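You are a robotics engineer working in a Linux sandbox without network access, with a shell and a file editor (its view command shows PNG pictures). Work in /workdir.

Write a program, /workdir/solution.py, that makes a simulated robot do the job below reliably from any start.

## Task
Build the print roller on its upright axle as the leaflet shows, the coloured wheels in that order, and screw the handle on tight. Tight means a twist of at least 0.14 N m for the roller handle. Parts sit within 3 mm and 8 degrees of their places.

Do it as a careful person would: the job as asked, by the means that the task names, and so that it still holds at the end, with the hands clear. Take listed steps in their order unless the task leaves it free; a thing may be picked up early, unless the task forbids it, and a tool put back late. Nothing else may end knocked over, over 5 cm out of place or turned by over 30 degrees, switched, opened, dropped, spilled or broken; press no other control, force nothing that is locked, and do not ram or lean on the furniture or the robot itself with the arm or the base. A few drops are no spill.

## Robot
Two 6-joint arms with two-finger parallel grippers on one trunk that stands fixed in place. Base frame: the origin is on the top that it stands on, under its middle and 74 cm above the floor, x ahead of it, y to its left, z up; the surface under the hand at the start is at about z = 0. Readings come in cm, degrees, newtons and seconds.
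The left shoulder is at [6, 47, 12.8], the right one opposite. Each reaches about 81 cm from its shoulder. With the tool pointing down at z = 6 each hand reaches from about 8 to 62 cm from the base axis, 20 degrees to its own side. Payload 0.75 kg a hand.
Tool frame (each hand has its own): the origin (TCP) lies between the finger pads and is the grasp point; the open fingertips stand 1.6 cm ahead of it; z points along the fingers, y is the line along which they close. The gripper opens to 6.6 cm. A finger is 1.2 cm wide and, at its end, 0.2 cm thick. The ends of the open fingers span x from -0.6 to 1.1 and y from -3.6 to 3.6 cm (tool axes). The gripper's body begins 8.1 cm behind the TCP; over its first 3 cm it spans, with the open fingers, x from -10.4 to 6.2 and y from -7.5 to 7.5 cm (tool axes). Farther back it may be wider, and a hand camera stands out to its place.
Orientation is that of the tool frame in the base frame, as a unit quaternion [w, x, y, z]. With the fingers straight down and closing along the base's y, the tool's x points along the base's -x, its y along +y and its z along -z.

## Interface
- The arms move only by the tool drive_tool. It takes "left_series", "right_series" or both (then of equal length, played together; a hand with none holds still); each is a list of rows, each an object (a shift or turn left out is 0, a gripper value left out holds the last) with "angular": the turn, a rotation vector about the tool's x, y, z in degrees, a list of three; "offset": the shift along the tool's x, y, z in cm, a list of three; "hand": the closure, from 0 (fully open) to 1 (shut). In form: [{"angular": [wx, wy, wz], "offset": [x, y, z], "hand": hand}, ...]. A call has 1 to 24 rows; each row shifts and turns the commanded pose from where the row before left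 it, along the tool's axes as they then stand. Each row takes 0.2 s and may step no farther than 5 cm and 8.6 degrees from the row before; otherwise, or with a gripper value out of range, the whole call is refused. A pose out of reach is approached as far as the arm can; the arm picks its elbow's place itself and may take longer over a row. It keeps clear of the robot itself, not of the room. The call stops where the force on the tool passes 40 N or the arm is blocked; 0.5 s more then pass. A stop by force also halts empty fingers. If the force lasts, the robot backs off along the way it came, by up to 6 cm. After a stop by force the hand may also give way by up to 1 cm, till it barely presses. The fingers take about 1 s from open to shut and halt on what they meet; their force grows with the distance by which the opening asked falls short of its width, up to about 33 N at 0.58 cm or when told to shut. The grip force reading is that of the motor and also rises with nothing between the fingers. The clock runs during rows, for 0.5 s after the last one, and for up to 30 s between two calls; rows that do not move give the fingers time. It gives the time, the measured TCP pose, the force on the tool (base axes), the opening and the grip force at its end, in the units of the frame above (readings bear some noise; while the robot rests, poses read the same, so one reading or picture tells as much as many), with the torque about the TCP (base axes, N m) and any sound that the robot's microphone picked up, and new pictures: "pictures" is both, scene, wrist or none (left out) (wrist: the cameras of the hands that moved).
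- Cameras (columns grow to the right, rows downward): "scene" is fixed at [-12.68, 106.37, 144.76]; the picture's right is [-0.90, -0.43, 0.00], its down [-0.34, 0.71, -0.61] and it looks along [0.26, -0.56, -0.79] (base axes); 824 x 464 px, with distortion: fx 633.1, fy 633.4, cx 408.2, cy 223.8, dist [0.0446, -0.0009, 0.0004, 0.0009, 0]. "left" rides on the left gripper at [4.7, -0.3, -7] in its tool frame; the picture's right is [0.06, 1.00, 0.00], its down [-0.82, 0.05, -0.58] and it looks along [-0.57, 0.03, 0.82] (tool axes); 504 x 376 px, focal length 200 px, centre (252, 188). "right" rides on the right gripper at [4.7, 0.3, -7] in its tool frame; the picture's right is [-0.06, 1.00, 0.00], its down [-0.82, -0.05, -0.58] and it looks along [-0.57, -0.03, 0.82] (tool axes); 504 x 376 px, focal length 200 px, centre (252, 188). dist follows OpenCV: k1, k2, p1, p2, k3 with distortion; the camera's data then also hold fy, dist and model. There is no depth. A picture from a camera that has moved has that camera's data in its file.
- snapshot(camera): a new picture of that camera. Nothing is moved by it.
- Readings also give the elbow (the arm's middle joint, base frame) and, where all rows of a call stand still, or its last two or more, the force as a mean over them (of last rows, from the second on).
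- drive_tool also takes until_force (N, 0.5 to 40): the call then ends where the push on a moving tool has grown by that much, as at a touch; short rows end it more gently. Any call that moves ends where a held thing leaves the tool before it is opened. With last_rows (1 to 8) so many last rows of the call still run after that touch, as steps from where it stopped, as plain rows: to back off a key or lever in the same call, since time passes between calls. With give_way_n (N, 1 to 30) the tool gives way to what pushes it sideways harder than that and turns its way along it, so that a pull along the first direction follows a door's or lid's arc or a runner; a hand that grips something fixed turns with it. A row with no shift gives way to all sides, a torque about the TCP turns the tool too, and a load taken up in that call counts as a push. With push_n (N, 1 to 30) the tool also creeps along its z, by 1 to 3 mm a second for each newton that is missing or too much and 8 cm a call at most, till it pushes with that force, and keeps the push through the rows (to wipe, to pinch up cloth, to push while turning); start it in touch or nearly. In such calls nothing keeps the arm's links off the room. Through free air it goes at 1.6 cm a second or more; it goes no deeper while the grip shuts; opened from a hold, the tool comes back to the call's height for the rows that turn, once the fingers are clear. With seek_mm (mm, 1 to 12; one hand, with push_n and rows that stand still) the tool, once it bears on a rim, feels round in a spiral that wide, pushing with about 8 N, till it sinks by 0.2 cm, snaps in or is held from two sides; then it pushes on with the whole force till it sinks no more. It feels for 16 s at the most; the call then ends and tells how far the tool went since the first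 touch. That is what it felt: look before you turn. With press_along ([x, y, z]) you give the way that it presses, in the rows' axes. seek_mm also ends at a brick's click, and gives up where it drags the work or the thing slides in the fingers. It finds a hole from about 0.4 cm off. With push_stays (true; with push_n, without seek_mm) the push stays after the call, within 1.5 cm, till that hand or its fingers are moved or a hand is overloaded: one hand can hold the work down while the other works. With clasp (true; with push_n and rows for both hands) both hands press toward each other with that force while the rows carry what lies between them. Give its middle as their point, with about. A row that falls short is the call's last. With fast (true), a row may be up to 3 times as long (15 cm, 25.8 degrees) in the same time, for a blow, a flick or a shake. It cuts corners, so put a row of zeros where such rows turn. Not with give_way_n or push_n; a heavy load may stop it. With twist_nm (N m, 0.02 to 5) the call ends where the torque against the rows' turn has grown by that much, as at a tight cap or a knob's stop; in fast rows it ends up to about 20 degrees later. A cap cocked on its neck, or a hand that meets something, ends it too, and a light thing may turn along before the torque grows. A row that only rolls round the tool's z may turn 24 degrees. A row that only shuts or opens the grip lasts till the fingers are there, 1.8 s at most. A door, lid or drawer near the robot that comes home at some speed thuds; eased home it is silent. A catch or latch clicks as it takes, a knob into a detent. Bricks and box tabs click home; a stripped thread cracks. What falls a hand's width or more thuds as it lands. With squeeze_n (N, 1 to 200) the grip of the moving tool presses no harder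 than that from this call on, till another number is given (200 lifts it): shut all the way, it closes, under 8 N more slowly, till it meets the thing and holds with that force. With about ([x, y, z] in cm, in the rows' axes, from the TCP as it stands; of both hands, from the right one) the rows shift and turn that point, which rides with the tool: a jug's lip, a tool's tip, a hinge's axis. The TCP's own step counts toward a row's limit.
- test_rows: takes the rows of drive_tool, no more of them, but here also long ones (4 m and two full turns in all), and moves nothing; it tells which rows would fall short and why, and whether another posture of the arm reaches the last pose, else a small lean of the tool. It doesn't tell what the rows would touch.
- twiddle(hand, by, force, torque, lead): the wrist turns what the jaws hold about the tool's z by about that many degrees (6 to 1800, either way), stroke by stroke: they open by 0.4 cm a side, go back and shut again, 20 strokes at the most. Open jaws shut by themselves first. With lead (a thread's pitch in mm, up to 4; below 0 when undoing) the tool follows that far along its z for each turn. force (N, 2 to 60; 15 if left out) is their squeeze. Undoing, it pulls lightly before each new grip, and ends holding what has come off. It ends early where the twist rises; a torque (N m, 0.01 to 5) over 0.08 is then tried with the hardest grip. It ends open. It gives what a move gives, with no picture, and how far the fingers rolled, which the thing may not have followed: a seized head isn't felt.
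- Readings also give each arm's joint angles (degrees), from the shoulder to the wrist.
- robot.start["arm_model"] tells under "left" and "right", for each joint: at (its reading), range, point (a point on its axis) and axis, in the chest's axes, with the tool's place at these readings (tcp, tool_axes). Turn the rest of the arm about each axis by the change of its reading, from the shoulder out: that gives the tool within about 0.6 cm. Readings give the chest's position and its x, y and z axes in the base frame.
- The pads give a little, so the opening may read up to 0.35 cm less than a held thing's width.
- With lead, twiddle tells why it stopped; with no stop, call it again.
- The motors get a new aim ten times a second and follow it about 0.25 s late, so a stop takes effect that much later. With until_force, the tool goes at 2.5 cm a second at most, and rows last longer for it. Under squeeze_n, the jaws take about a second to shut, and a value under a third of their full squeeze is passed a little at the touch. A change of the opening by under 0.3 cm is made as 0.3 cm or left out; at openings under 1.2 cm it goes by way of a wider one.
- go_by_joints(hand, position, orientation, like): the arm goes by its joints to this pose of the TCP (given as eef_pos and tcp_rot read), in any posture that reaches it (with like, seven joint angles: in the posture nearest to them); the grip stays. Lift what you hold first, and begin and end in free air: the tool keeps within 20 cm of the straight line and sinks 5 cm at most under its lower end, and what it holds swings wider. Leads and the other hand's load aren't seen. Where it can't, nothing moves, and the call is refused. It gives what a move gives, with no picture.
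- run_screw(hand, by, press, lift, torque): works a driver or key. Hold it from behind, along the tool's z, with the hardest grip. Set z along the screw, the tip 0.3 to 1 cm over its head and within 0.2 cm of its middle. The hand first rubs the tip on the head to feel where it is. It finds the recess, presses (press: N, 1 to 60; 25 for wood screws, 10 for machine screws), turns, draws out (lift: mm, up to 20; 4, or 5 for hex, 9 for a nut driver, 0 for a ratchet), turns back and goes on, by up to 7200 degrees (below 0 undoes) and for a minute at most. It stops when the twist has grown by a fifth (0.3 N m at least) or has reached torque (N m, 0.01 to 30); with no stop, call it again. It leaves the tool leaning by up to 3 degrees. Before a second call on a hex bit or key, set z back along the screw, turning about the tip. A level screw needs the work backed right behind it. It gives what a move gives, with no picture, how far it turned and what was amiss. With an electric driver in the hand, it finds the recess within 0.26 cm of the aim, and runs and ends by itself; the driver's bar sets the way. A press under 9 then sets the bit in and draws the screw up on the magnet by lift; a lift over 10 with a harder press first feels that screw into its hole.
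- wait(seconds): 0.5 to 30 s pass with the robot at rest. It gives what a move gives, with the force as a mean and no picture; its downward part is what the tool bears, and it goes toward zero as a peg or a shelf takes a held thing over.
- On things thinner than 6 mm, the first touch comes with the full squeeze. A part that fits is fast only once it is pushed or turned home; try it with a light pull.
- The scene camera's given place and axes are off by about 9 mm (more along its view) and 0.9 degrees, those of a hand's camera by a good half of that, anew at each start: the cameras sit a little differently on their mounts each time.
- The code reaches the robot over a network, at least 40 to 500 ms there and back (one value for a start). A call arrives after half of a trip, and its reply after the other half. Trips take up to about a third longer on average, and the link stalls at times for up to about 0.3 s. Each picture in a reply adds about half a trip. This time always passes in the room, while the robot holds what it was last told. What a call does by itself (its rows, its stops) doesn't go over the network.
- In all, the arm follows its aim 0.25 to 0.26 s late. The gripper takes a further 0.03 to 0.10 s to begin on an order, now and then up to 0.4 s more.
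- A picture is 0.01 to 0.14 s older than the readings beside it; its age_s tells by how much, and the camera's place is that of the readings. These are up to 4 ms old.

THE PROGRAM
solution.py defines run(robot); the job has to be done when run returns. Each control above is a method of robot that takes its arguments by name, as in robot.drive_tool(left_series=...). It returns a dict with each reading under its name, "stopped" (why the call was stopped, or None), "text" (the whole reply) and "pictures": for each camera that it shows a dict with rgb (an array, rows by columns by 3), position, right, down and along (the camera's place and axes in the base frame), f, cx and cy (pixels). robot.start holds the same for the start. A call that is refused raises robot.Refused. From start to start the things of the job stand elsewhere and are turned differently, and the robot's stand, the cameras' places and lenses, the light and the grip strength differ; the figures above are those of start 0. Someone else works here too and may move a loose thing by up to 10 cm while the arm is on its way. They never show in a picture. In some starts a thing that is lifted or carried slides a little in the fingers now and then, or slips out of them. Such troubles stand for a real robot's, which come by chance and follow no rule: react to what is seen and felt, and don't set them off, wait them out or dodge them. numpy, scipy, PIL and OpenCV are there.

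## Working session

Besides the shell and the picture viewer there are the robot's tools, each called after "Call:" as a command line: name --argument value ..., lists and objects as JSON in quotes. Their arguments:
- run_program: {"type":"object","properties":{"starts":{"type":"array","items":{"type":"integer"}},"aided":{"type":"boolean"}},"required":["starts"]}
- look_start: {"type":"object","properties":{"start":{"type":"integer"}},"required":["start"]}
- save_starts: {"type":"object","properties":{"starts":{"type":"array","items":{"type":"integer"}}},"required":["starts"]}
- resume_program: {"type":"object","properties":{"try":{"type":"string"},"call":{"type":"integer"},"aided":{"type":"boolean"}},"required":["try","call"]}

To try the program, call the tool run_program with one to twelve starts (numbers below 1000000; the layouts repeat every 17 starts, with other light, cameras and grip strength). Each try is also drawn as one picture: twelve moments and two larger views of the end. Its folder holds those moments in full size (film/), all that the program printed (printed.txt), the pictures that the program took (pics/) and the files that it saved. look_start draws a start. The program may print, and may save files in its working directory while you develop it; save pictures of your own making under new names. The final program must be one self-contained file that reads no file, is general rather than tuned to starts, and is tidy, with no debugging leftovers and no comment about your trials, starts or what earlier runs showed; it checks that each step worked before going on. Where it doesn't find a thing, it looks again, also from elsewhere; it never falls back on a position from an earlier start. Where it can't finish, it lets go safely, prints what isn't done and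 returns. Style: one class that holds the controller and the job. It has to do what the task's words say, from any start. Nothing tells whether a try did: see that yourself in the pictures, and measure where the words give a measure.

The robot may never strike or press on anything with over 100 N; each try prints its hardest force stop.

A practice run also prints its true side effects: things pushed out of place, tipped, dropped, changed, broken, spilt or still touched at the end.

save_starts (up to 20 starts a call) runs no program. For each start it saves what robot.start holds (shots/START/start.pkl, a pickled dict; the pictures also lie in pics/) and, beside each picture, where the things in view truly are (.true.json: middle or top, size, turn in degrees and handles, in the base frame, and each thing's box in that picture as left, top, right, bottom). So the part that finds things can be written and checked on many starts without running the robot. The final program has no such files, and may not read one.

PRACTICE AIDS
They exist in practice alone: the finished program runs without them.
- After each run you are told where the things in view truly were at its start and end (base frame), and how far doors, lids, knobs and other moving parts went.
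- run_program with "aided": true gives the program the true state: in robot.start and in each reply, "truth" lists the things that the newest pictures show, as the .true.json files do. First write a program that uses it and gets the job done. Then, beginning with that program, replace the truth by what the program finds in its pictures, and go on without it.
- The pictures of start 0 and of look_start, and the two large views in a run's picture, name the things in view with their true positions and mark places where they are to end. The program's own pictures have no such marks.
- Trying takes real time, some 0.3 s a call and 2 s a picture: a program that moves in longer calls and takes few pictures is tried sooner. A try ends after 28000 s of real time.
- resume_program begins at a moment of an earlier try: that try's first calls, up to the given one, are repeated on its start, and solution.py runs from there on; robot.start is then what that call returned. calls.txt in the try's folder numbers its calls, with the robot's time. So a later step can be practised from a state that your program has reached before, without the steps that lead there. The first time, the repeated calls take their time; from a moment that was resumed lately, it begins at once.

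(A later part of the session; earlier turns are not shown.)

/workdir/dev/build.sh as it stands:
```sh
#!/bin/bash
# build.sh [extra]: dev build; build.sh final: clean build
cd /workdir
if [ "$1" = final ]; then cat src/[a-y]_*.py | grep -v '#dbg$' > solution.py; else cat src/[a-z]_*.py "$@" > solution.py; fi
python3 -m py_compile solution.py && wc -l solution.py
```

```bash
cd /workdir; sed -n 330,640p src/d_job.py; cat src/z_dev.py dev/drops.py
```

```text
    def rest_options(self, hand):
        """Free places for the held part, as poses of the part and of the tool; the best first."""
        load, posts = self.arms[hand].load, self.posts()
        spots = place(self.axle.pose, np.vstack([arc(radius, 0, radius)[:, :3] for radius in (12, 16, 20, 24)]))
        spots = spots[(spots[:, 0] > 12) & (self.room_at(spots, posts) > 5.5)]
        places = (shift(*spots.T)[:, None] @ turn("z", np.arange(0, 360, 30))).reshape(-1, 4, 4)
        options = []
        for rest in self.rest_poses(load.kind):
            poses, grips = places @ rest, self.grips_on(load.kind, rest)
            prospects = np.array([self.prospects(other, load.kind, grips) for other in HANDS])
            later = np.min([self.descent_costs(HANDS[side], load.kind, poses @ np.linalg.inv(grips[index]), posts)
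                            + prospects[side, index] for side, index in self.cheapest(prospects, 24)], axis=0)
            spins = np.arange(0, 360, 60) if self.endwise(load.grip) else np.array([0, 180]) - heading(load.grip[1])
            for spin in [0] if upright(rest) else spins:
                tools = poses @ turn("z", spin) @ np.linalg.inv(load.grip)
                costs = self.descent_costs(hand, load.kind, tools, posts) + later
                options += [(costs[index], poses[index], tools[index]) for index in self.cheapest(costs, 8)]
        return [option[1:] for option in sorted(options, key=lambda option: option[0])]

    def set_down(self, hand):
        """Puts the held part on a free spot, resting in the way from which it is best taken again."""
        arm, load = self.arms[hand], self.arms[hand].load
        if not load.sure:  # take it to hang straight from the fingertips
            load.grip = shift(FINGER_X, 0, 1.0 + SIZES[load.kind][1] / 3) @ turn("x", 180)
        for pose, tool in self.rest_options(hand):
            path = self.route(hand, shift(z=APPROACH) @ tool, arm.opening, then=[tool])
            if path is not None:
                break
        else:
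            raise Trouble(f"there is no place to set the {load.kind} down")
        say("SET DOWN", load.kind, pose[:3, 3], "joints", self.joints_for(hand, tool), "pitch", np.degrees(np.arcsin(tool[2, 0])))  #dbg
        self.check_load(self.travel(hand, path))
        self.check_load(self.glide(hand, shift(z=1.0) @ tool, look=True))
        self.glide(hand, shift(z=-0.25) @ tool, 0.3, free=False)
        self.parts.append(Record(kind=load.kind, pose=pose))
        self.let_go(hand)
        self.glide(hand, shift(z=APPROACH) @ tool)

    def fetch(self, kind):
        """Gets a part into a hand, held so that it can go on the axle; gives the hand."""
        for _ in range(5):
            hand = next((hand for hand in HANDS if self.arms[hand].load), None) or self.take(kind)
            load = self.arms[hand].load
            turns, costs = self.mounting_costs(hand, kind, load.grip[None])
            say("mounting", costs.min(), self.stance(load.grip), load.grip[:3, 3])  #dbg
            if load.sure and costs.min() < RELAY_COST + 1:
                load.turn, load.aside = turns[np.argmin(costs)], (0, 0)
                return hand
            self.set_down(hand)
        raise Trouble(f"the {kind} cannot be brought to the axle")

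    # ---- Putting parts on the axle ----

    def seat(self, load, level, twist=0.0):
        """The tool pose that holds a part on the axle with its underside at this level."""
        middle = shift(*load.aside, level + SIZES[load.kind][1] / 2) @ turn("z", load.turn + twist)
        return self.axle.pose @ middle @ np.linalg.inv(load.grip)

    def lower(self, hand, level, twist=0.0, pace=0.25):
        """Takes the held part along the axle toward a level; gives the level that its underside gets to."""
        load = self.arms[hand].load
        self.glide(hand, self.seat(load, level, twist), pace, free=False)
        say("lower", level, twist, self.miss(hand, self.seat(load, level, twist), load.grip[:3, 3]))  #dbg
        return (self.tool(hand) @ load.grip)[2, 3] - SIZES[load.kind][1] / 2

    def line_up(self, hand):
        """Holds the part just over the stud, and makes sure of how it lies in the fingers there."""
        load = self.arms[hand].load
        self.lower(hand, STUD_TOP + 0.5, pace=0.5)
        self.settle(hand, self.seat(load, STUD_TOP + 0.5), 0.12, load.grip[:3, 3])
        self.check_load(self.look(hand))
        if not load.sure:
            raise Trouble(f"the {load.kind} cannot be made out in the fingers")

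    def put_over_stud(self, hand):
        """Brings the held part down over the stud; where it bears on the tip, tries again a little aside."""
        load = self.arms[hand].load
        *goals, lowest = (self.seat(load, STUD_TOP + height) for height in (2.0, 1.4, 0.9))
        goal = next((goal for goal in goals if self.joint_margin(hand, self.joints_for(hand, goal)) > 0), lowest)
        path = self.route(hand, goal, self.arms[hand].opening)
        if path is None:
            self.set_down(hand)
            raise Trouble(f"there is no clear way to the axle for the {load.kind}")
        self.check_load(self.travel(hand, path))
        self.centred = False
        step, depths = (0.13, (0.5, 0.95)) if load.kind == "handle" else (0.3, (0.95,))
        for load.aside in np.r_[[(0, 0)], arc(step, 0, 6)[:, :2], arc(2 * step, 0, 11)[:, :2]]:
            self.line_up(hand)
            if all(self.lower(hand, STUD_TOP - depth) < STUD_TOP - 0.45 * depth for depth in depths):
                return
            self.lower(hand, STUD_TOP + 0.8)
        self.set_down(hand)
        raise Trouble(f"the {load.kind} does not go over the stud")

    def thread(self, hand):
        """Slides the held disc down the square shaft, turning it to and fro where it catches, and lets go."""
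        load = self.arms[hand].load
        self.put_over_stud(hand)
        self.settle(hand, self.seat(load, THREAD_START - 0.25), 0.12, load.grip[:3, 3], 2)
        for twist in (0, 5, -5, 10, -10):
            if self.lower(hand, SHAFT_TOP - 1.0, twist) < max(SHAFT_TOP - 0.45, self.stack_top() + 0.15):
                break
        else:
            raise Trouble(f"the {load.kind} does not slide on the shaft")
        stud = place(np.linalg.inv(self.seat(load, 0)) @ self.axle.pose, (0, 0, STUD_TOP))
        lowest = max(self.stack_top() + 0.1, (stud[2] - BODY_Z - 0.6) / self.seat(load, 0)[2, 2])
        try:
            if lowest < SHAFT_TOP - 1.0:
                self.lower(hand, lowest, twist, 0.6)
        finally:
            self.let_go(hand)
        return self.glide(hand, self.seat(load, STUD_TOP + 2.0, twist), look=True)

    def find_on_axle(self, kind):
        """Looks from the side for a part anywhere on the free end of the axle; gives its pose or None."""
        half, lowest = SIZES[kind][1] / 2, self.stack_top()
        middle = self.axle.pose[:3, 3] + (0, 0, (lowest + STUD_TOP) / 2 + half)
        views = self.look_at(middle, self.random.permutation(range(0, 360, 20)), (-28, -16), 8)
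        if not views:
            raise Trouble("the axle cannot be looked at")
        fits = [self.fit(views, kind, self.axle.pose @ shift(z=level + half), (0, 0, 20, 0.06, 0.06, 0.3))
                for level in np.arange(lowest, STUD_TOP, 0.6)]
        fit = max(fits, key=lambda fit: fit.score)
        say("ON AXLE", kind, fit.edges, fit.colour, fit.shown, step_between(self.axle.pose @ shift(z=lowest + half), fit.pose)); show(self, views[0], [(kind, fit.pose)], "side")  #dbg
        return fit.pose if self.plausible(fit) else None

    def dropped_in_place(self, kind):
        """Whether a disc that left the fingers at the axle lies on the stack; one caught higher up counts as loose."""
        pose = self.find_on_axle(kind)
        self.parts = [part for part in self.parts if part.pose[2, 3] < FLANGE_TOP]
        if pose is None:
            self.unchecked = False
        elif top_of(kind, pose) - SIZES[kind][1] > max(SHAFT_TOP - 0.7, self.stack_top() + 0.35):
            self.parts.append(Record(kind=kind, pose=pose))
        else:
            return True
        return False

    def add_disc(self, kind):
        """Puts a disc on the stack, and looks that it lies there."""
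        if not (self.unchecked and self.dropped_in_place(kind)):
            view = self.thread(self.fetch(kind))
            seat = self.axle.pose @ shift(z=self.stack_top() + SIZES[kind][1] / 2)
            fit = self.fit([view], kind, seat, (0, 0, 0, 0.08, 0.08, 0))
            say("SEATED", kind, fit.edges, fit.colour, fit.shown, step_between(seat, fit.pose)); show(self, view, [(kind, fit.pose)], "seated")  #dbg
            if not self.plausible(fit):
                raise Trouble(f"the {kind} is not seen on the stack")
            if SIDE_TEST: self.find_on_axle(kind)  #dbg
        self.unchecked = False
        self.stack.append(kind)

    # ---- The handle ----

    def along_axle(self, height, twist):
        """The tool pose on the axle's line at which the nearer arm's wrist has this twist."""
        tool = downward((*self.axle.pose[:2, 3], height), 0)
        return tool @ turn("z", twist - self.joints_for(self.axle_hand(), tool)[5])

    def centre_on_stud(self):
        """Measures the stud anew from two opposite sides, as the axle has some play in its socket."""
        views = self.tour(self.axle_hand(), [self.along_axle(STUD_TOP + 3.5, twist) for twist in (70, -110)])
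        if not views:
            raise Trouble("the stud cannot be looked at")
        rise = shift(z=self.stack_top() - SIZES["end disc"][1] / 2)
        disc = self.fit(views, "end disc", self.axle.pose @ rise, (0, 0, 3, 0.15, 0.15, 0.15))
        if not self.plausible(disc):
            raise Trouble("the top of the stack could not be made out")
        stud = self.fit(views, "stud", disc.pose @ np.linalg.inv(rise), (0, 0, 0, 0.06, 0.06, 0.1))
        say("CENTRE", disc.edges, disc.colour, step_between(self.axle.pose @ rise, disc.pose), stud.edges, step_between(self.axle.pose, stud.pose)[3:]); [show(self, view, [("end disc", disc.pose), ("stud", stud.pose)], "centre") for view in views]  #dbg
        self.axle = Record(pose=shift(*(stud.pose - self.axle.pose)[:2, 3]) @ self.axle.pose)
        for view in views:
            self.note(view, self.axle, self.axle.pose, (0, 0, STUD_TOP))
        self.centred = True

    def start_handle(self):
        """Sets the handle on the stud and gives it a first turn under light pressure."""
        hand = self.fetch("handle")
        self.put_over_stud(hand)
        try:
            self.roll(hand, min(240, 140 - self.arms[hand].joints[5]), twist_nm=SNUG)
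        finally:
            self.let_go(hand)
            self.stack.append("handle")

    def add_handle(self):
        """Screws the handle on until the wrist feels it tight."""
        if self.unchecked and "handle" not in self.stack and self.find_on_axle("handle") is not None:
            self.stack.append("handle")
        if "handle" not in self.stack:
            if not self.centred and not any(arm.load for arm in self.arms.values()):
                self.centre_on_stud()
            self.start_handle()
        hand = self.axle_hand()
        self.park(HANDS[hand == "left"])
        for _ in range(9):
            self.grip_handle(hand)
            reply = self.roll(hand, 240, twist_nm=SNUG)
            say("stroke", self.arms[hand].joints[5], reply[hand + "_wrist_torque"], reply[hand + "_force"], self.arms[hand].opening, self.tool(hand)[:3, 3] - self.axle.pose[:3, 3], reply["stopped"])  #dbg
            tight = reply["stopped"] and self.tighten(hand)
            self.grip(hand, 5.5)
            if tight:
                break
        else:
            raise Trouble("the handle does not get tight")
        self.roll(hand, -self.arms[hand].joints[5])
        pose = self.see_handle(self.look(hand))
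        if pose[2, 3] - SIZES["handle"][1] / 2 > THREAD_END + 0.45:
            raise Stuck("the handle is tight before it is down")

    def see_handle(self, view):
        """The pose of the handle on the stud in a view from along the axle."""
        middle = self.axle.pose @ shift(z=THREAD_END + SIZES["handle"][1] / 2)
        fit = self.fit([view], "handle", middle, (0, 0, 25, 0.08, 0.08, 0.3), 600)
        say("handle", fit.edges, fit.colour, fit.shown, step_between(middle, fit.pose)); show(self, view, [("handle", fit.pose)], "handle")  #dbg
        self.unchecked = False
        if not self.plausible(fit):
            self.stack.remove("handle")
            raise Trouble("the handle is not on the stud")
        return fit.pose

    def grip_handle(self, hand):
        """Turns the open hand back round the handle on the stud, and shuts it on a pair of flats."""
        arm = self.arms[hand]
        tool = self.along_axle(THREAD_START + SIZES["handle"][1] - HANDLE_OVERLAP + TIP_Z - 0.3, -120)
        path = self.route(hand, tool, 5.5)
        if path is None:
            raise Trouble("there is no clear way to the handle")
        pose = self.see_handle(self.travel(hand, path, 5.5))
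        tool = tool @ turn("z", wrap(heading(tool[:, 0]) - heading(pose[:, 0]), 60))
        self.glide(hand, tool)
        self.settle(hand, tool, 0.15, tries=2)
        self.grip(hand, 0)
        if abs(arm.opening - HANDLE_FLATS) > 0.4:
            raise Trouble("the fingers missed the handle")
        self.drive(hand, [{"offset": [0, 0, 0.2]}])
        arm.aim = arm.aim @ shift(z=0.2)

    def tighten(self, hand):
        """Turns on in small steps from a first resistance; gives whether the twist has become that of tight."""
        for _ in range(min(20, int((JOINT_HIGH[5] - self.arms[hand].joints[5]) / 2))):
            twist = self.roll(hand, 2)[f"{hand}_wrist_torque"][2]
            say("   tighten", self.arms[hand].joints[5], twist, self.arms[hand].opening)  #dbg
            if twist > TIGHT:
                self.roll(hand, -3)
                return True
        return False

    # ---- The job ----

    def recover(self):
        """After a mishap: opens the hands that hold nothing, and lifts them clear of everything."""
        for hand, arm in self.arms.items():
            if arm.parked:
                continue
            self.drive(hand, [{}] * 6)
            if arm.load and not self.holding(hand):
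                self.let_go(hand)
            if not arm.load and arm.opening < 4.5:
                self.grip(hand, 4.7)
            lifted = shift(z=np.arange(16.0)) @ self.tool(hand)
            joints, posts = self.joints_for(hand, lifted), np.r_[self.posts(), [(0, 0, 200, 3.0)]]
            room = np.minimum(1.5, self.clearance(hand, joints, arm.opening, posts, arm.load))
            lift = np.argmax(np.where(self.joint_margin(hand, joints) > -3, room, -np.inf))
            if lift:
                self.glide(hand, lifted[lift], 0.6, free=False)

    def persist(self, step, *arguments):
        """Repeats a step until it works."""
        for attempt in range(14):
            try:
                if attempt:
                    self.recover()
                return step(*arguments)
            except (Trouble, self.robot.Refused) as trouble:
                reason = str(trouble)
                say("TROUBLE", trouble)  #dbg
        raise Stuck(reason)

    def withdraw(self):
        """Sets down what a hand still holds, and parks both arms."""
        self.recover()
        for hand, arm in sorted(self.arms.items(), key=lambda item: item[1].parked):
            if arm.load:
                self.set_down(hand)
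            self.park(hand)

    def build(self):
        try:
            self.persist(self.survey)
            self.persist(self.measure_axle)
            dump_state(self, 'axle')  #dbg
            for wheel in self.leaflet.wheels:
                self.persist(self.add_disc, wheel)
                self.persist(self.add_disc, "end disc" if wheel == self.leaflet.wheels[-1] else "spacer")
            dump_state(self, 'discs')  #dbg
            self.persist(self.add_handle)
            print("The roller is built and its handle is tight.")
        except Stuck as reason:
            missing = ", ".join((Counter(STOCK) - Counter(self.stack)).elements()) or "none"
            print(f"Not finished, as {reason}. Parts not on the axle: {missing}. The handle is not screwed home.")
        try:
            self.persist(self.withdraw)
        except Stuck as reason:
            print(f"The arms are not parked, as {reason}.")


def run(robot):
    RollerBuilder(robot).build()


import pickle, traceback, time as _time
np.set_printoptions(precision=2, suppress=True, linewidth=250)
_out = None
SIDE_TEST = False
_count = [0, 0]
def say(*a):
    global _out
    if _out is None: _out = open('out.txt', 'w')
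    print('[%d]' % _count[1], *[round(float(x), 2) if isinstance(x, (float, np.floating)) else x for x in a], file=_out, flush=True)
def show(b, v, items, tag):
    scale = 2
    im = cv2.resize(np.clip(v.rgb, 0, 255).astype(np.uint8), None, fx=scale, fy=scale, interpolation=cv2.INTER_CUBIC)
    for kind, pose in items:
        sh = b.shape(kind, (np.linalg.inv(pose) @ b.camera(v))[:3, 3])
        for p in np.clip((b.project(v, place(pose, sh.edges[:, :3])) + .5) * scale - .5, -99, 9999):
            cv2.circle(im, tuple(np.int32(p * 16).tolist()), 18, (255, 0, 255), -1, cv2.LINE_AA, 4)
    _count[0] += 1
    cv2.imwrite('v%03d_%s.jpg' % (_count[0], tag), im[..., ::-1], [cv2.IMWRITE_JPEG_QUALITY, 88])
class _Tap:
    def __init__(s, robot):
        s.r, s.start, s.Refused = robot, robot.start, robot.Refused
        s.f = open('log.pkl', 'wb'); pickle.dump(dict(robot.start, call='start'), s.f)
    def __getattr__(s, name):
        def call(**k):
            _count[1] += 1
            o = getattr(s.r, name)(**k)
            pickle.dump(dict(o, call=name, args=k, n=_count[1]), s.f); s.f.flush()
            return o
        return call
def dump_state(b, name):
    pickle.dump(dict({k: v for k, v in vars(b).items() if k != 'robot'}, n=_count[1]), open('state_%s.pkl' % name, 'wb'))
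def job(b):
    b.build()
def run(robot):
    b = RollerBuilder(_Tap(robot))
    try:
        job(b)
    except Exception:
        say(traceback.format_exc()); print(traceback.format_exc()[-300:])
    dump_state(b, 'end')
    say('cpu', _time.process_time())

_travel = RollerBuilder.travel
_drops = [0]
def _dropping(self, hand, path, opening=None):
    arm = self.arms[hand]
    if arm.load and _drops[0] < 7 and self.chance.random() < 0.5 and len(path) > 6:
        _drops[0] += 1
        k = int(self.chance.integers(len(path) // 3, len(path) + 1))
        aims = [self.aim_for(hand, j) for j in path[:k + 3]]
        rows = self.rows(hand, aims)
        rows[min(k, len(rows)) - 2]["hand"] = 0.0
        arm.aim = aims[-1]; arm.parked = False
        reply = self.drive(hand, rows + [{}])
        say("TROUBLE DROP", arm.load.kind, self.tool(hand)[:3, 3], "axle", apart(self.tool(hand), self.axle.pose), "thud" in reply["text"])
        raise Trouble("dropped")
    return _travel(self, hand, path, opening)
RollerBuilder.travel = _dropping
def job(b):
    b.chance = np.random.default_rng(int(abs(b.robot.start["pictures"]["scene"]["position"][0]) * 1000))
    b.build()
```

```bash
cd /workdir; dev/build.sh final; cmp solution.py /tmp/solution_good1.py && echo same; grep -n "say(\|show(\|dump_state\|SIDE_TEST" solution.py
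```

```text
1466 solution.py
same
```

Call:
run_program --starts '[100,101,102,103,104,105,106,107,108,109,110,111]'

```text
start 100: the program ran to its end; ended at 877 s after 339 calls; force stops 0; side effects: none; picture: runs/027_start100/film.png
truly, at the start (base frame, cm): dot print wheel middle [18.0, -5.8, 0.8], turned 45.0 degrees; spacer middle [40.8, 27.8, 0.5], turned 9.0 degrees; leaf print wheel middle [26.1, 15.5, 0.8], turned -104.0 degrees; spacer middle [26.2, 43.2, 0.5], turned 103.0 degrees; bar print wheel middle [30.0, -26.8, 0.8], turned 25.0 degrees; spacer middle [41.8, 2.0, 0.5], turned -69.0 degrees; diamond print wheel middle [32.4, 33.2, 0.8], turned -49.0 degrees; end disc middle [19.2, 7.2, 0.5], turned 110.0 degrees; roller handle middle [40.2, -4.9, 1.3], turned -19.0 degrees; roller axle middle [31.0, 3.0, 9.6], turned -90.0 degrees; leaflet middle [61.2, 27.4, 13.3], turned -92.0 degrees
truly, at the end (base frame, cm): dot print wheel middle [31.0, 3.0, 7.9], turned -2.0 degrees; leaf print wheel middle [31.0, 3.0, 10.4], turned -95.0 degrees; bar print wheel middle [31.0, 3.0, 12.9], turned 86.0 degrees; diamond print wheel middle [31.0, 3.0, 15.3], turned -96.0 degrees; end disc middle [31.0, 3.0, 16.6], turned 176.0 degrees; roller handle middle [31.0, 3.0, 19.9], turned 86.0 degrees; leaflet middle [61.2, 27.4, 13.3], turned -92.0 degrees
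The roller is built and its handle is tight.

start 101: the program ran to its end; ended at 734 s after 335 calls; force stops 0; side effects: none; picture: runs/027_start101/film.png
truly, at the start (base frame, cm): dot print wheel middle [40.3, -29.8, 0.8], turned -20.0 degrees; spacer middle [13.3, 29.6, 0.5], turned -148.0 degrees; leaf print wheel middle [38.1, 27.5, 0.8], turned 125.0 degrees; spacer middle [24.1, 11.8, 0.5], turned -25.0 degrees; bar print wheel middle [20.5, -6.0, 0.8], turned 88.0 degrees; spacer middle [27.8, 39.4, 0.5], turned 122.0 degrees; diamond print wheel middle [34.3, -5.9, 0.8], turned -59.0 degrees; end disc middle [30.2, 18.7, 0.5], turned -65.0 degrees; roller handle middle [55.3, -23.8, 1.3], turned -148.0 degrees; roller axle middle [31.0, 8.0, 9.6], turned -90.0 degrees; leaflet middle [60.9, 31.5, 13.3], turned -91.0 degrees
truly, at the end (base frame, cm): dot print wheel middle [31.0, 8.0, 7.9], turned -92.0 degrees; leaf print wheel middle [31.0, 8.0, 10.4], turned 86.0 degrees; bar print wheel middle [31.0, 8.0, 12.9], turned 177.0 degrees; diamond print wheel middle [31.0, 8.0, 15.3], turned -93.0 degrees; end disc middle [31.0, 8.0, 16.6], turned -3.0 degrees; roller handle middle [31.0, 8.0, 19.9], turned 86.0 degrees; leaflet middle [60.9, 31.5, 13.3], turned -91.0 degrees; roller axle middle [31.0, 8.0, 9.6], turned -94.0 degrees
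The roller is built and its handle is tight.

start 102: the program ran to its end; ended at 769 s after 332 calls; force stops 0; side effects: none; picture: runs/027_start102/film.png
truly, at the start (base frame, cm): dot print wheel middle [44.9, 6.3, 0.8], turned 152.0 degrees; spacer middle [41.6, 25.5, 0.5], turned -69.0 degrees; leaf print wheel middle [29.6, 38.0, 0.8], turned -53.0 degrees; spacer middle [26.3, 17.6, 0.5], turned 174.0 degrees; bar print wheel middle [23.6, -2.3, 0.8], turned -66.0 degrees; spacer middle [26.6, 25.5, 0.5], turned -61.0 degrees; diamond print wheel middle [43.8, 16.3, 0.8], turned -66.0 degrees; end disc middle [17.7, -16.6, 0.5], turned 27.0 degrees; roller handle middle [36.9, -9.1, 1.3], turned -56.0 degrees; roller axle middle [31.0, 3.0, 9.6], turned -90.0 degrees; leaflet middle [66.2, 20.8, 13.3], turned -97.0 degrees
truly, at the end (base frame, cm): dot print wheel middle [31.0, 3.0, 7.9], turned -95.0 degrees; spacer middle [31.0, 3.0, 11.6], turned -95.0 degrees; leaf print wheel middle [31.0, 3.0, 10.4], turned -95.0 degrees; spacer middle [31.0, 3.0, 14.1], turned 175.0 degrees; bar print wheel middle [31.0, 3.0, 12.9], turned -97.0 degrees; spacer middle [31.0, 3.0, 9.1], turned 175.0 degrees; diamond print wheel middle [31.0, 3.0, 15.3], turned -95.0 degrees; end disc middle [31.0, 3.0, 16.6], turned -97.0 degrees; roller handle middle [31.0, 3.0, 19.9], turned -34.0 degrees
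The roller is built and its handle is tight.

start 103: the program ran to its end; ended at 1127 s after 507 calls; force stops 0; side effects: none; picture: runs/027_start103/film.png
truly, at the start (base frame, cm): dot print wheel middle [21.2, -12.4, 0.8], turned 91.0 degrees; spacer middle [16.9, 25.9, 0.5], turned -165.0 degrees; leaf print wheel middle [21.5, 4.7, 0.8], turned -64.0 degrees; spacer middle [19.3, 15.9, 0.5], turned -74.0 degrees; bar print wheel middle [42.1, -4.6, 0.8], turned 40.0 degrees; spacer middle [44.4, 15.4, 0.5], turned 174.0 degrees; diamond print wheel middle [41.8, 32.7, 0.8], turned -151.0 degrees; end disc middle [44.7, -20.9, 0.5], turned -62.0 degrees; roller handle middle [36.2, -16.5, 1.3], turned -145.0 degrees; roller axle middle [31.0, 8.0, 9.6], turned -90.0 degrees; leaflet middle [61.9, 31.1, 13.3], turned -94.0 degrees
truly, at the end (base frame, cm): dot print wheel middle [31.0, 8.0, 7.9], turned -4.0 degrees; leaf print wheel middle [31.0, 8.0, 10.4], turned 88.0 degrees; bar print wheel middle [31.0, 8.0, 12.9], turned 86.0 degrees; diamond print wheel middle [31.0, 8.0, 15.3], turned 177.0 degrees; end disc middle [31.0, 8.0, 16.6], turned 87.0 degrees; roller handle middle [31.0, 8.0, 19.9], turned 87.0 degrees; leaflet middle [61.9, 31.1, 13.3], turned -94.0 degrees
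The roller is built and its handle is tight.

start 104: the program ran to its end; ended at 816 s after 354 calls; force stops 0; side effects: none; picture: runs/027_start104/film.png
truly, at the start (base frame, cm): dot print wheel middle [9.1, -6.2, 0.8], turned 53.0 degrees; spacer middle [35.4, 17.3, 0.5], turned -109.0 degrees; leaf print wheel middle [16.5, 3.5, 0.8], turned 96.0 degrees; spacer middle [20.6, 30.1, 0.5], turned -151.0 degrees; bar print wheel middle [32.3, -22.5, 0.8], turned 68.0 degrees; spacer middle [45.7, 40.3, 0.5], turned 105.0 degrees; diamond print wheel middle [28.7, 27.4, 0.8], turned -149.0 degrees; end disc middle [33.8, -8.1, 0.5], turned 21.0 degrees; roller handle middle [42.3, 9.6, 1.3], turned -33.0 degrees; roller axle middle [31.0, 8.0, 9.6], turned -90.0 degrees; leaflet middle [62.6, 25.3, 13.3], turned -99.0 degrees
truly, at the end (base frame, cm): dot print wheel middle [31.0, 8.0, 7.9], turned -4.0 degrees; spacer middle [31.0, 7.9, 14.1], turned 86.0 degrees; leaf print wheel middle [31.0, 8.0, 10.4], turned 176.0 degrees; spacer middle [31.0, 8.0, 11.6], turned 175.0 degrees; bar print wheel middle [31.0, 8.0, 12.9], turned -92.0 degrees; spacer middle [31.0, 8.0, 9.1], turned 176.0 degrees; diamond print wheel middle [31.0, 7.9, 15.3], turned 176.0 degrees; end disc middle [31.0, 8.0, 16.6], turned -4.0 degrees; roller handle middle [31.0, 8.0, 19.9], turned 25.0 degrees; roller axle middle [31.0, 8.0, 9.6], turned -94.0 degrees; leaflet middle [62.6, 25.3, 13.3], turned -99.0 degrees
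The roller is built and its handle is tight.

start 105: the program ran to its end; ended at 738 s after 333 calls; force stops 0; side effects: none; picture: runs/027_start105/film.png
truly, at the start (base frame, cm): dot print wheel middle [11.1, 11.4, 0.8], turned 85.0 degrees; spacer middle [36.6, 27.4, 0.5], turned -165.0 degrees; leaf print wheel middle [4.8, 31.2, 0.8], turned -138.0 degrees; spacer middle [26.4, 28.6, 0.5], turned 43.0 degrees; bar print wheel middle [22.8, -4.6, 0.8], turned -6.0 degrees; spacer middle [40.8, 15.0, 0.5], turned -156.0 degrees; diamond print wheel middle [32.5, 16.2, 0.8], turned -45.0 degrees; end disc middle [37.7, 5.9, 0.5], turned 10.0 degrees; roller handle middle [24.6, -26.5, 1.3], turned 0.0 degrees; leaflet middle [58.3, 31.1, 13.3], turned -100.0 degrees; roller axle middle [26.0, 8.0, 9.6], turned -90.0 degrees
truly, at the end (base frame, cm): dot print wheel middle [26.0, 8.0, 7.9], turned 176.0 degrees; spacer middle [26.0, 8.0, 9.1], turned 176.0 degrees; leaf print wheel middle [26.0, 8.0, 10.4], turned -94.0 degrees; spacer middle [26.0, 8.0, 11.6], turned -4.0 degrees; bar print wheel middle [26.0, 8.0, 12.9], turned -2.0 degrees; spacer middle [26.0, 8.0, 14.1], turned 174.0 degrees; diamond print wheel middle [26.0, 8.0, 15.3], turned 86.0 degrees; end disc middle [26.0, 8.0, 16.6], turned -4.0 degrees; roller handle middle [26.0, 8.0, 19.9], turned 26.0 degrees; leaflet middle [58.3, 31.1, 13.3], turned -100.0 degrees; roller axle middle [26.0, 8.0, 9.6], turned -94.0 degrees
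The roller is built and its handle is tight.

start 106: the program ran to its end; ended at 759 s after 336 calls; force stops 0; side effects: none; picture: runs/027_start106/film.png
truly, at the start (base frame, cm): dot print wheel middle [24.8, -28.0, 0.8], turned 70.0 degrees; spacer middle [19.6, 27.2, 0.5], turned -158.0 degrees; leaf print wheel middle [25.9, 16.3, 0.8], turned 74.0 degrees; spacer middle [44.2, 10.3, 0.5], turned -10.0 degrees; bar print wheel middle [12.9, 5.7, 0.8], turned -133.0 degrees; spacer middle [27.9, 32.1, 0.5], turned 132.0 degrees; diamond print wheel middle [31.3, -5.3, 0.8], turned -66.0 degrees; end disc middle [25.8, -19.9, 0.5], turned -107.0 degrees; roller handle middle [20.3, -3.8, 1.3], turned 82.0 degrees; roller axle middle [26.0, 8.0, 9.6], turned -90.0 degrees; leaflet middle [59.8, 21.8, 13.3], turned -86.0 degrees
truly, at the end (base frame, cm): dot print wheel middle [26.0, 8.0, 7.9], turned -93.0 degrees; leaf print wheel middle [26.0, 8.0, 10.4], turned -5.0 degrees; bar print wheel middle [26.0, 8.0, 12.9], turned -98.0 degrees; spacer middle [26.0, 8.0, 14.1], turned 175.0 degrees; diamond print wheel middle [26.0, 8.0, 15.3], turned -96.0 degrees; end disc middle [26.0, 8.0, 16.6], turned 174.0 degrees; roller handle middle [26.0, 8.0, 19.9], turned -33.0 degrees; roller axle middle [26.0, 8.0, 9.6], turned -94.0 degrees; leaflet middle [59.8, 21.8, 13.3], turned -86.0 degrees
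The roller is built and its handle is tight.

start 107: the program ran to its end; ended at 881 s after 393 calls; force stops 0; side effects: none; picture: runs/027_start107/film.png
truly, at the start (base frame, cm): dot print wheel middle [25.5, 18.8, 0.8], turned 5.0 degrees; spacer middle [31.4, 48.3, 0.5], turned 171.0 degrees; leaf print wheel middle [34.6, 7.1, 0.8], turned -60.0 degrees; spacer middle [10.4, 30.0, 0.5], turned 167.0 degrees; bar print wheel middle [26.0, -6.5, 0.8], turned 59.0 degrees; spacer middle [30.1, 41.7, 0.5], turned 111.0 degrees; diamond print wheel middle [10.2, 4.4, 0.8], turned -82.0 degrees; end disc middle [10.0, -30.6, 0.5], turned 56.0 degrees; roller handle middle [44.6, -14.2, 1.3], turned -19.0 degrees; roller axle middle [21.0, 8.0, 9.6], turned -90.0 degrees; leaflet middle [52.1, 30.1, 13.3], turned -95.0 degrees
truly, at the end (base frame, cm): dot print wheel middle [21.0, 8.0, 7.9], turned 176.0 degrees; leaf print wheel middle [21.0, 8.0, 10.4], turned 86.0 degrees; bar print wheel middle [21.0, 8.0, 12.9], turned -7.0 degrees; diamond print wheel middle [21.0, 8.0, 15.3], turned -4.0 degrees; end disc middle [21.0, 8.0, 16.6], turned -4.0 degrees; roller handle middle [21.0, 8.0, 19.9], turned 25.0 degrees; leaflet middle [52.1, 30.1, 13.3], turned -95.0 degrees; roller axle middle [21.0, 8.0, 9.6], turned -93.0 degrees
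The roller is built and its handle is tight.

start 108: the program ran to its end; ended at 717 s after 324 calls; force stops 0; side effects: none; picture: runs/027_start108/film.png
truly, at the start (base frame, cm): dot print wheel middle [15.7, -12.6, 0.8], turned -6.0 degrees; spacer middle [40.5, 5.1, 0.5], turned -47.0 degrees; leaf print wheel middle [31.9, 15.4, 0.8], turned -137.0 degrees; spacer middle [43.5, 26.8, 0.5], turned 112.0 degrees; bar print wheel middle [19.2, 14.2, 0.8], turned 45.0 degrees; spacer middle [34.5, 45.0, 0.5], turned -131.0 degrees; diamond print wheel middle [42.2, 15.4, 0.8], turned 55.0 degrees; end disc middle [22.2, -20.6, 0.5], turned 65.0 degrees; roller handle middle [38.9, -7.3, 1.3], turned 125.0 degrees; roller axle middle [31.0, -2.0, 9.6], turned -90.0 degrees; leaflet middle [58.9, 10.5, 13.3], turned -92.0 degrees
truly, at the end (base frame, cm): dot print wheel middle [31.0, -2.0, 7.9], turned -94.0 degrees; leaf print wheel middle [31.0, -2.0, 10.4], turned 176.0 degrees; bar print wheel middle [31.0, -2.0, 12.9], turned 175.0 degrees; diamond print wheel middle [31.0, -2.0, 15.3], turned -5.0 degrees; end disc middle [31.0, -2.0, 16.6], turned 86.0 degrees; roller handle middle [31.0, -2.0, 19.9], turned 87.0 degrees
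The roller is built and its handle is tight.

start 109: the program ran to its end; ended at 791 s after 338 calls; force stops 0; side effects: none; picture: runs/027_start109/film.png
truly, at the start (base frame, cm): dot print wheel middle [22.6, 12.7, 0.8], turned -112.0 degrees; spacer middle [22.9, 21.9, 0.5], turned -36.0 degrees; leaf print wheel middle [46.8, 55.7, 0.8], turned 83.0 degrees; spacer middle [31.0, 25.5, 0.5], turned -134.0 degrees; bar print wheel middle [29.0, 2.7, 0.8], turned -66.0 degrees; spacer middle [23.7, 51.7, 0.5], turned 30.0 degrees; diamond print wheel middle [38.5, 10.2, 0.8], turned 29.0 degrees; end disc middle [47.7, -8.6, 0.5], turned -90.0 degrees; roller handle middle [34.9, -19.6, 1.3], turned 80.0 degrees; roller axle middle [31.0, 13.0, 9.6], turned -90.0 degrees; leaflet middle [61.6, 31.3, 13.3], turned -89.0 degrees
truly, at the end (base frame, cm): dot print wheel middle [31.0, 13.0, 7.9], turned 87.0 degrees; leaf print wheel middle [31.0, 13.0, 10.4], turned -3.0 degrees; bar print wheel middle [31.0, 13.0, 12.9], turned -4.0 degrees; diamond print wheel middle [31.0, 13.0, 15.3], turned 177.0 degrees; end disc middle [31.0, 13.0, 16.6], turned -4.0 degrees; roller handle middle [31.0, 13.0, 19.9], turned 147.0 degrees; roller axle middle [31.0, 13.0, 9.6], turned -93.0 degrees; leaflet middle [61.6, 31.3, 13.3], turned -89.0 degrees
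The roller is built and its handle is tight.

start 110: the program ran to its end; ended at 893 s after 355 calls; force stops 0; side effects: none; picture: runs/027_start110/film.png
truly, at the start (base frame, cm): dot print wheel middle [43.5, -11.8, 0.8], turned 6.0 degrees; spacer middle [20.3, 22.3, 0.5], turned -97.0 degrees; leaf print wheel middle [15.7, 9.3, 0.8], turned -12.0 degrees; spacer middle [29.8, 35.7, 0.5], turned -49.0 degrees; bar print wheel middle [33.0, -6.8, 0.8], turned -94.0 degrees; spacer middle [28.5, 21.3, 0.5], turned 68.0 degrees; diamond print wheel middle [37.8, 4.6, 0.8], turned 91.0 degrees; end disc middle [8.1, -10.6, 0.5], turned -141.0 degrees; roller handle middle [22.0, -10.0, 1.3], turned 62.0 degrees; roller axle middle [26.0, 3.0, 9.6], turned -90.0 degrees; leaflet middle [55.7, 28.6, 13.3], turned -82.0 degrees
truly, at the end (base frame, cm): dot print wheel middle [26.0, 3.0, 7.9], turned 86.0 degrees; leaf print wheel middle [26.0, 3.0, 10.4], turned -4.0 degrees; bar print wheel middle [26.0, 3.0, 12.9], turned 179.0 degrees; diamond print wheel middle [26.0, 3.0, 15.3], turned -6.0 degrees; end disc middle [26.0, 3.0, 16.6], turned 174.0 degrees; roller handle middle [26.0, 3.0, 19.9], turned -32.0 degrees; leaflet middle [55.7, 28.6, 13.3], turned -82.0 degrees; roller axle middle [26.0, 3.0, 9.6], turned -93.0 degrees
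The roller is built and its handle is tight.

start 111: the program ran to its end; ended at 840 s after 347 calls; force stops 0; side effects: none; picture: runs/027_start111/film.png
truly, at the start (base frame, cm): dot print wheel middle [41.3, -26.2, 0.8], turned -62.0 degrees; spacer middle [32.5, 37.9, 0.5], turned -61.0 degrees; leaf print wheel middle [28.2, 27.0, 0.8], turned -41.0 degrees; spacer middle [21.4, 43.8, 0.5], turned -16.0 degrees; bar print wheel middle [33.5, -4.7, 0.8], turned -56.0 degrees; spacer middle [24.0, 50.7, 0.5], turned 79.0 degrees; diamond print wheel middle [37.1, 26.3, 0.8], turned -118.0 degrees; end disc middle [20.1, -7.9, 0.5], turned 157.0 degrees; roller handle middle [43.2, 6.4, 1.3], turned -119.0 degrees; roller axle middle [26.0, 8.0, 9.6], turned -90.0 degrees; leaflet middle [59.3, 19.8, 13.3], turned -94.0 degrees
truly, at the end (base frame, cm): dot print wheel middle [26.0, 8.0, 7.9], turned -5.0 degrees; leaf print wheel middle [26.0, 8.0, 10.4], turned 175.0 degrees; bar print wheel middle [26.0, 8.0, 12.9], turned -95.0 degrees; diamond print wheel middle [26.0, 8.0, 15.3], turned 86.0 degrees; end disc middle [26.0, 8.0, 16.6], turned 85.0 degrees; roller handle middle [26.0, 8.0, 19.9], turned -94.0 degrees; roller axle middle [26.0, 8.0, 9.6], turned -94.0 degrees; leaflet middle [59.3, 19.8, 13.3], turned -94.0 degrees
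The roller is built and its handle is tight.
```

View /workdir/runs/027_start103/film.png

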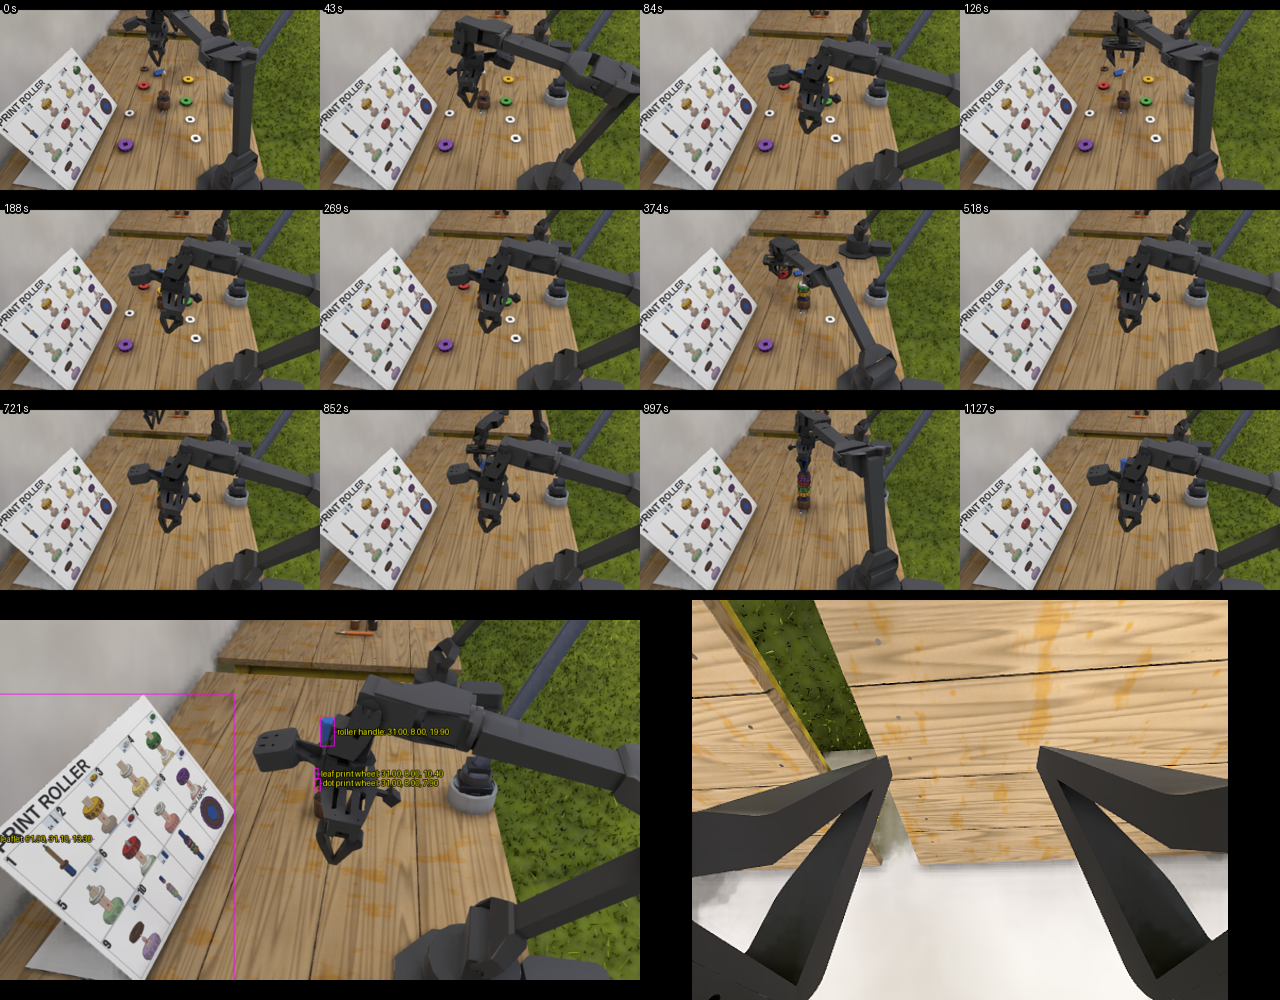

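```bash
cd /workdir; ls runs/027_start103; head -c 1500 runs/027_start103/calls.txt; echo; wc runs/027_start103/calls.txt; cat runs/027_start103/printed.txt
```

```text
calls.txt
film
film.png
pics
printed.txt
solution.py
1 0.1 s test_rows
2 5.5 s drive_tool
3 7.9 s drive_tool
4 8.0 s test_rows
5 13.4 s drive_tool
6 13.6 s test_rows
7 19.0 s drive_tool
8 19.9 s drive_tool
9 20.1 s test_rows
10 24.8 s drive_tool
11 24.9 s test_rows
12 28.9 s drive_tool
13 29.1 s test_rows
14 34.1 s drive_tool
15 34.3 s test_rows
16 38.0 s drive_tool
17 38.2 s test_rows
18 43.0 s drive_tool
19 43.1 s test_rows
20 48.6 s drive_tool
21 52.2 s drive_tool
22 52.3 s test_rows
23 54.7 s drive_tool
24 54.9 s test_rows
25 60.3 s drive_tool
26 61.3 s drive_tool
27 61.5 s test_rows
28 66.1 s drive_tool
29 66.2 s test_rows
30 70.2 s drive_tool
31 70.4 s test_rows
32 75.4 s drive_tool
33 75.6 s test_rows
34 79.4 s drive_tool
35 79.7 s test_rows
36 84.5 s drive_tool
37 92.2 s test_rows
38 97.6 s drive_tool
39 103.0 s drive_tool
40 104.4 s drive_tool
41 104.5 s test_rows
42 107.1 s drive_tool
43 107.3 s test_rows
44 109.9 s drive_tool
45 110.0 s test_rows
46 115.5 s drive_tool
47 119.4 s drive_tool
48 119.5 s test_rows
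49 125.1 s drive_tool
50 126.5 s drive_tool
51 126.6 s test_rows
52 129.0 s drive_tool
53 129.2 s test_rows
54 131.6 s drive_tool
55 134.4 s test_rows
56 139.8 s drive_tool
57 141.2 s drive_tool
58 141.3 s test_rows
59 146.8 s drive_tool
60 149.2 s drive_tool
61 151.7 s drive_tool
62 153.5 s drive_tool
63 154.5 s drive_tool
64 155.9 s drive_tool
65 157.9 s drive_tool
66 158.1 s test_rows
67 163.5 s drive_tool
68 166.1 s drive_tool
69 167.7 s drive_tool
70 168.7 s drive_tool
71 169.5 s drive_tool
72 169.5 s snap
  507  2028 11433 runs/027_start103/calls.txt
The roller is built and its handle is tight.
```

```bash
cd /workdir; ls runs/027_start103/pics | grep -v json | tr '\n' ' '; echo; cat runs/027_start103/pics/$(ls runs/027_start103/pics | grep json | sed -n 60p); cat dev/mont.py; cat dev/rep.sh; cat dev/cover.py; cat dev/off.py
```

```text
000_left.png 000_right.png 000_scene.png 006_left.png 011_left.png 013_left.png 016_left.png 018_left.png 021_left.png 023_left.png 030_right.png 035_right.png 037_right.png 040_right.png 042_right.png 045_right.png 047_right.png 055_right.png 057_right.png 059_right.png 067_left.png 070_left.png 072_left.png 080_right.png 081_right.png 086_right.png 089_right.png 094_right.png 101_right.png 108_left.png 110_left.png 113_left.png 115_left.png 121_left.png 128_left.png 131_left.png 132_left.png 136_left.png 138_left.png 147_right.png 155_left.png 157_left.png 160_left.png 163_left.png 168_left.png 173_left.png 177_left.png 178_left.png 181_left.png 185_left.png 188_left.png 195_left.png 199_left.png 200_left.png 203_left.png 207_left.png 212_left.png 217_left.png 221_left.png 222_left.png 225_left.png 227_left.png 233_left.png 239_left.png 241_left.png 242_left.png 246_left.png 248_left.png 251_left.png 256_left.png 259_left.png 262_left.png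 265_left.png 268_left.png 270_left.png 272_left.png 275_left.png 277_left.png 279_left.png 284_right.png 288_right.png 290_right.png 292_right.png 294_right.png 296_right.png 298_right.png 304_left.png 307_left.png 309_left.png 311_left.png 314_left.png 316_left.png 318_left.png 323_right.png 327_right.png 329_right.png 331_right.png 333_right.png 335_right.png 337_right.png 343_left.png 346_left.png 348_left.png 350_left.png 352_left.png 354_left.png 359_left.png 364_right.png 367_right.png 369_right.png 371_right.png 373_right.png 375_right.png 380_right.png 382_right.png 383_right.png 387_right.png 390_right.png 395_right.png 402_right.png 408_left.png 411_left.png 419_right.png 422_right.png 423_right.png 426_right.png 430_right.png 431_right.png 437_right.png 440_right.png 441_right.png 444_right.png 447_right.png 451_right.png 452_right.png 458_right.png 464_left.png 465_left.png 470_left.png 474_left.png 478_left.png 484_left.png 492_left.png 504_left.png 515_left.png 526_left.png 537_left.png 558_left.png 
{"position": [23.59, 18.61, 10.08], "right": [0.5281, -0.8491, -0.0069], "down": [-0.6573, -0.4139, 0.6298], "along": [-0.5376, -0.3281, -0.7767], "f": 199.6, "cx": 252.0, "cy": 188.0, "age_s": 0.028}import sys
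from PIL import Image, ImageDraw
def mont(files,out,cols=3,scale=1,rot=True):
    ims=[]
    for f in files:
        im=Image.open(f).convert('RGB')
        if rot and 'scene' not in f: im=im.rotate(180)
        im=im.resize((int(im.width*scale),int(im.height*scale)),Image.LANCZOS)
        ImageDraw.Draw(im).text((3,3),f.split('/')[-1],fill=(255,255,0))
        ims.append(im)
    w=max(i.width for i in ims);h=max(i.height for i in ims)
    M=Image.new('RGB',(w*cols,h*((len(ims)+cols-1)//cols)))
    for i,im in enumerate(ims): M.paste(im,((i%cols)*w,(i//cols)*h))
    M.save(out)
if __name__=='__main__':
    mont(sys.argv[4:],sys.argv[1],int(sys.argv[2]),float(sys.argv[3]))
#!/bin/bash
# rep.sh RUNPREFIX: short report of each try
cd /workdir
for d in runs/$1_*; do echo "== $d: $(tail -n +1 $d/printed.txt | cut -c1-200 | head -3) | t $(tail -1 $d/calls.txt)"
grep -e TROUBLE -e SLID -e Error -e 'new place' -e '^stopped in' -e TEST -e 'ON AXLE' -e skipped $d/out.txt | cut -c1-${W:-150} | head -${N:-14}
echo "   setdowns $(grep -c 'SET DOWN' $d/out.txt) surveys $(grep -c '^\[[0-9]*\] survey' $d/out.txt) lowers $(grep -c 'lower 17.45' $d/out.txt) twists $(grep -c -E 'lower 15.7 -?(5|10) ' $d/out.txt) strokes $(grep -c stroke $d/out.txt) $(grep cpu $d/out.txt)"
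done
"""cover.py N [kinds]: which randomly moved parts can be taken and brought to the axle"""
import sys,json; sys.path.insert(0,'/workdir/dev')
from off import *
import os
N=int(sys.argv[1]); only=sys.argv[2:] 
rng=np.random.default_rng(0)
tot=Counter(); bad=[]
for lay in range(17):
    start=pickle.load(open(f'/workdir/shots/{lay}/start.pkl','rb'))
    T=json.load(open(f'/workdir/shots/{lay}/pics/000_scene.true.json'))['things']
    b=RollerBuilder(Record(start=start))
    b.in_reach=lambda *a:True; b.locate=lambda k:None; b.find_bore=lambda p:None
    def park(h): b.arms[h].joints=b.joints_for(h,b.station(h,*PARKED)); b.arms[h].parked=True
    b.park=park
    got=[]
    def pick(hand,part,grip,path):
        b.forget(part); a=b.arms[hand]; a.joints=path[-1]; a.parked=False
        a.load=Record(kind=part.kind,grip=grip,sure=True); a.opening=2*SIZES[part.kind][0]; got.append((hand,grip))
    b.pick=pick
    def set_down(hand):
        a=b.arms[hand]
        for pose,tool in b.rest_options(hand):
            path=b.route(hand,shift(z=APPROACH)@tool,a.opening,then=[tool])
            if path is not None: break
        else: raise Trouble('no place')
        b.parts.append(Record(kind=a.load.kind,pose=pose)); a.load=None; a.joints=path[-1]; a.opening=6
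    b.set_down=set_down
    parts=[]
    for t in T:
        k=NAMES.get(t['name'],t['name']); P=shift(*t['centre'][:2])@turn('z',t['yaw'])
        if k=='roller axle': b.axle=Record(pose=P)
        elif k=='leaflet':
            P=P@shift(y=-9.7); b.leaflet=Record(pose=P)
        else: parts.append(Record(kind=k,pose=P@turn('z',90+180*rng.integers(2))@b.rest_poses(k)[-1]))

    for i,p in enumerate(parts):
        if only and p.kind not in only: continue
        for n in range(N+1):
            b.stack=[q.kind for q in parts[:i]]; b.parts=parts[i+1:]
            for h in HANDS: park(h); b.arms[h].load=None; b.arms[h].opening=6.6
            for _ in range(99):
                r,a=rng.uniform(5,10)*(n>0),rng.uniform(0,6.283)
                P=shift(r*np.cos(a),r*np.sin(a))@p.pose
                if p.kind=='handle' and n: P=shift(*P[:2,3])@turn('z',rng.uniform(0,360))@b.rest_poses('handle')[-1]
                if not n or b.room_at(P[:3,3]*(1,1,0),b.posts())>(3 if p.kind=='handle' else SIZES[p.kind][0])+.3: break
            b.parts=[q for q in b.parts if q.kind!=p.kind]+[Record(kind=p.kind,pose=P)]
            b.loose=lambda kind:[q for q in b.parts if q.kind==kind]
            got.clear(); key='handle' if p.kind=='handle' else 'disc'
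            try:
                h=b.fetch(p.kind); load=b.arms[h].load
                *goals, lowest = (b.seat(load, STUD_TOP + height) for height in (2.0, 1.4, 0.9))
                goal = next((g for g in goals if b.joint_margin(h, b.joints_for(h, g)) > 0), lowest)
                if b.route(h,goal,b.arms[h].opening) is None: raise Trouble('no way to axle')
                tot[key,n>0,len(got)]+=1
            except Trouble as e:
                tot[key,n>0,'FAIL']+=1; print(lay,i,p.kind,'moved' if n else 'AS IS',P[:2,3],'dir',heading(P[:,2]).round(),'axle',b.axle.pose[:2,3],len(got),e,flush=True)
print(sorted(tot.items(),key=str))
"""offline helpers"""
import pickle,time,sys,glob
say=show=lambda *a:None
exec(''.join(open(f).read() for f in sorted(glob.glob('/workdir/src/[a-y]_*.py'))))
np.set_printoptions(precision=2,suppress=True,linewidth=190)
NAMES={'dot print wheel':'yellow wheel','leaf print wheel':'green wheel','bar print wheel':'red wheel','diamond print wheel':'purple wheel','roller handle':'handle'}
def load(run,tags=None):
    L=pickle.load(open(f'/workdir/runs/{run}/log.pkl','rb')); b=RollerBuilder(Record(start=L[0])); V=[]
    return b,L
def view(b,o,h):
    b.read(o); return b.take_view(h,o['pictures'][h])
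def draw(b,v,items,scale=2,crop=None):
    im=cv2.resize(np.clip(v.rgb,0,255).astype(np.uint8),None,fx=scale,fy=scale,interpolation=cv2.INTER_CUBIC)
    pts=[]
    for c in cv2.findContours(v.free,cv2.RETR_LIST,cv2.CHAIN_APPROX_SIMPLE)[0]: cv2.polylines(im,[np.int32((c+.5)*scale)],True,(90,90,255),1)
    for kind,pose in items:
        sh=b.shape(kind,(np.linalg.inv(pose)@b.camera(v))[:3,3])
        for P,col in ((sh.edges,(255,0,255)),(sh.inside,(0,255,0)),(sh.outside,(0,255,255))):
            if len(P):
                uv=(b.project(v,place(pose,P[:,:3]))+.5)*scale-.5
                if P is sh.edges: pts.append(uv)
                for p in np.clip(uv,-99,9999): cv2.circle(im,tuple(np.int32(p*16).tolist()),14,col,-1,cv2.LINE_AA,4)
    if crop:
        c=np.vstack(pts); c=(c.min(0)+c.max(0))/2; im=cv2.getRectSubPix(im,(crop,crop),(float(round(c[0]))+.5,float(round(c[1]))+.5))
    return im[::-1,::-1]
def sheet(ims,cols,out='/tmp/a.png'):
    h,w=ims[0].shape[:2]; ims=list(ims)+[ims[0]*0]*(-len(ims)%cols)
    cv2.imwrite(out,np.vstack([np.hstack(ims[i:i+cols]) for i in range(0,len(ims),cols)])[...,::-1])
def stream(run):
    L=[]
    with open(f'/workdir/runs/{run}/log.pkl','rb') as f:
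        while True:
            try: L.append(pickle.load(f))
            except EOFError: return L
def state(run,name='end'):
    L=stream(run); b=RollerBuilder(Record(start=L[0])); s=pickle.load(open(f'/workdir/runs/{run}/state_{name}.pkl','rb'))
    vars(b).update(s)
    return b,L
```

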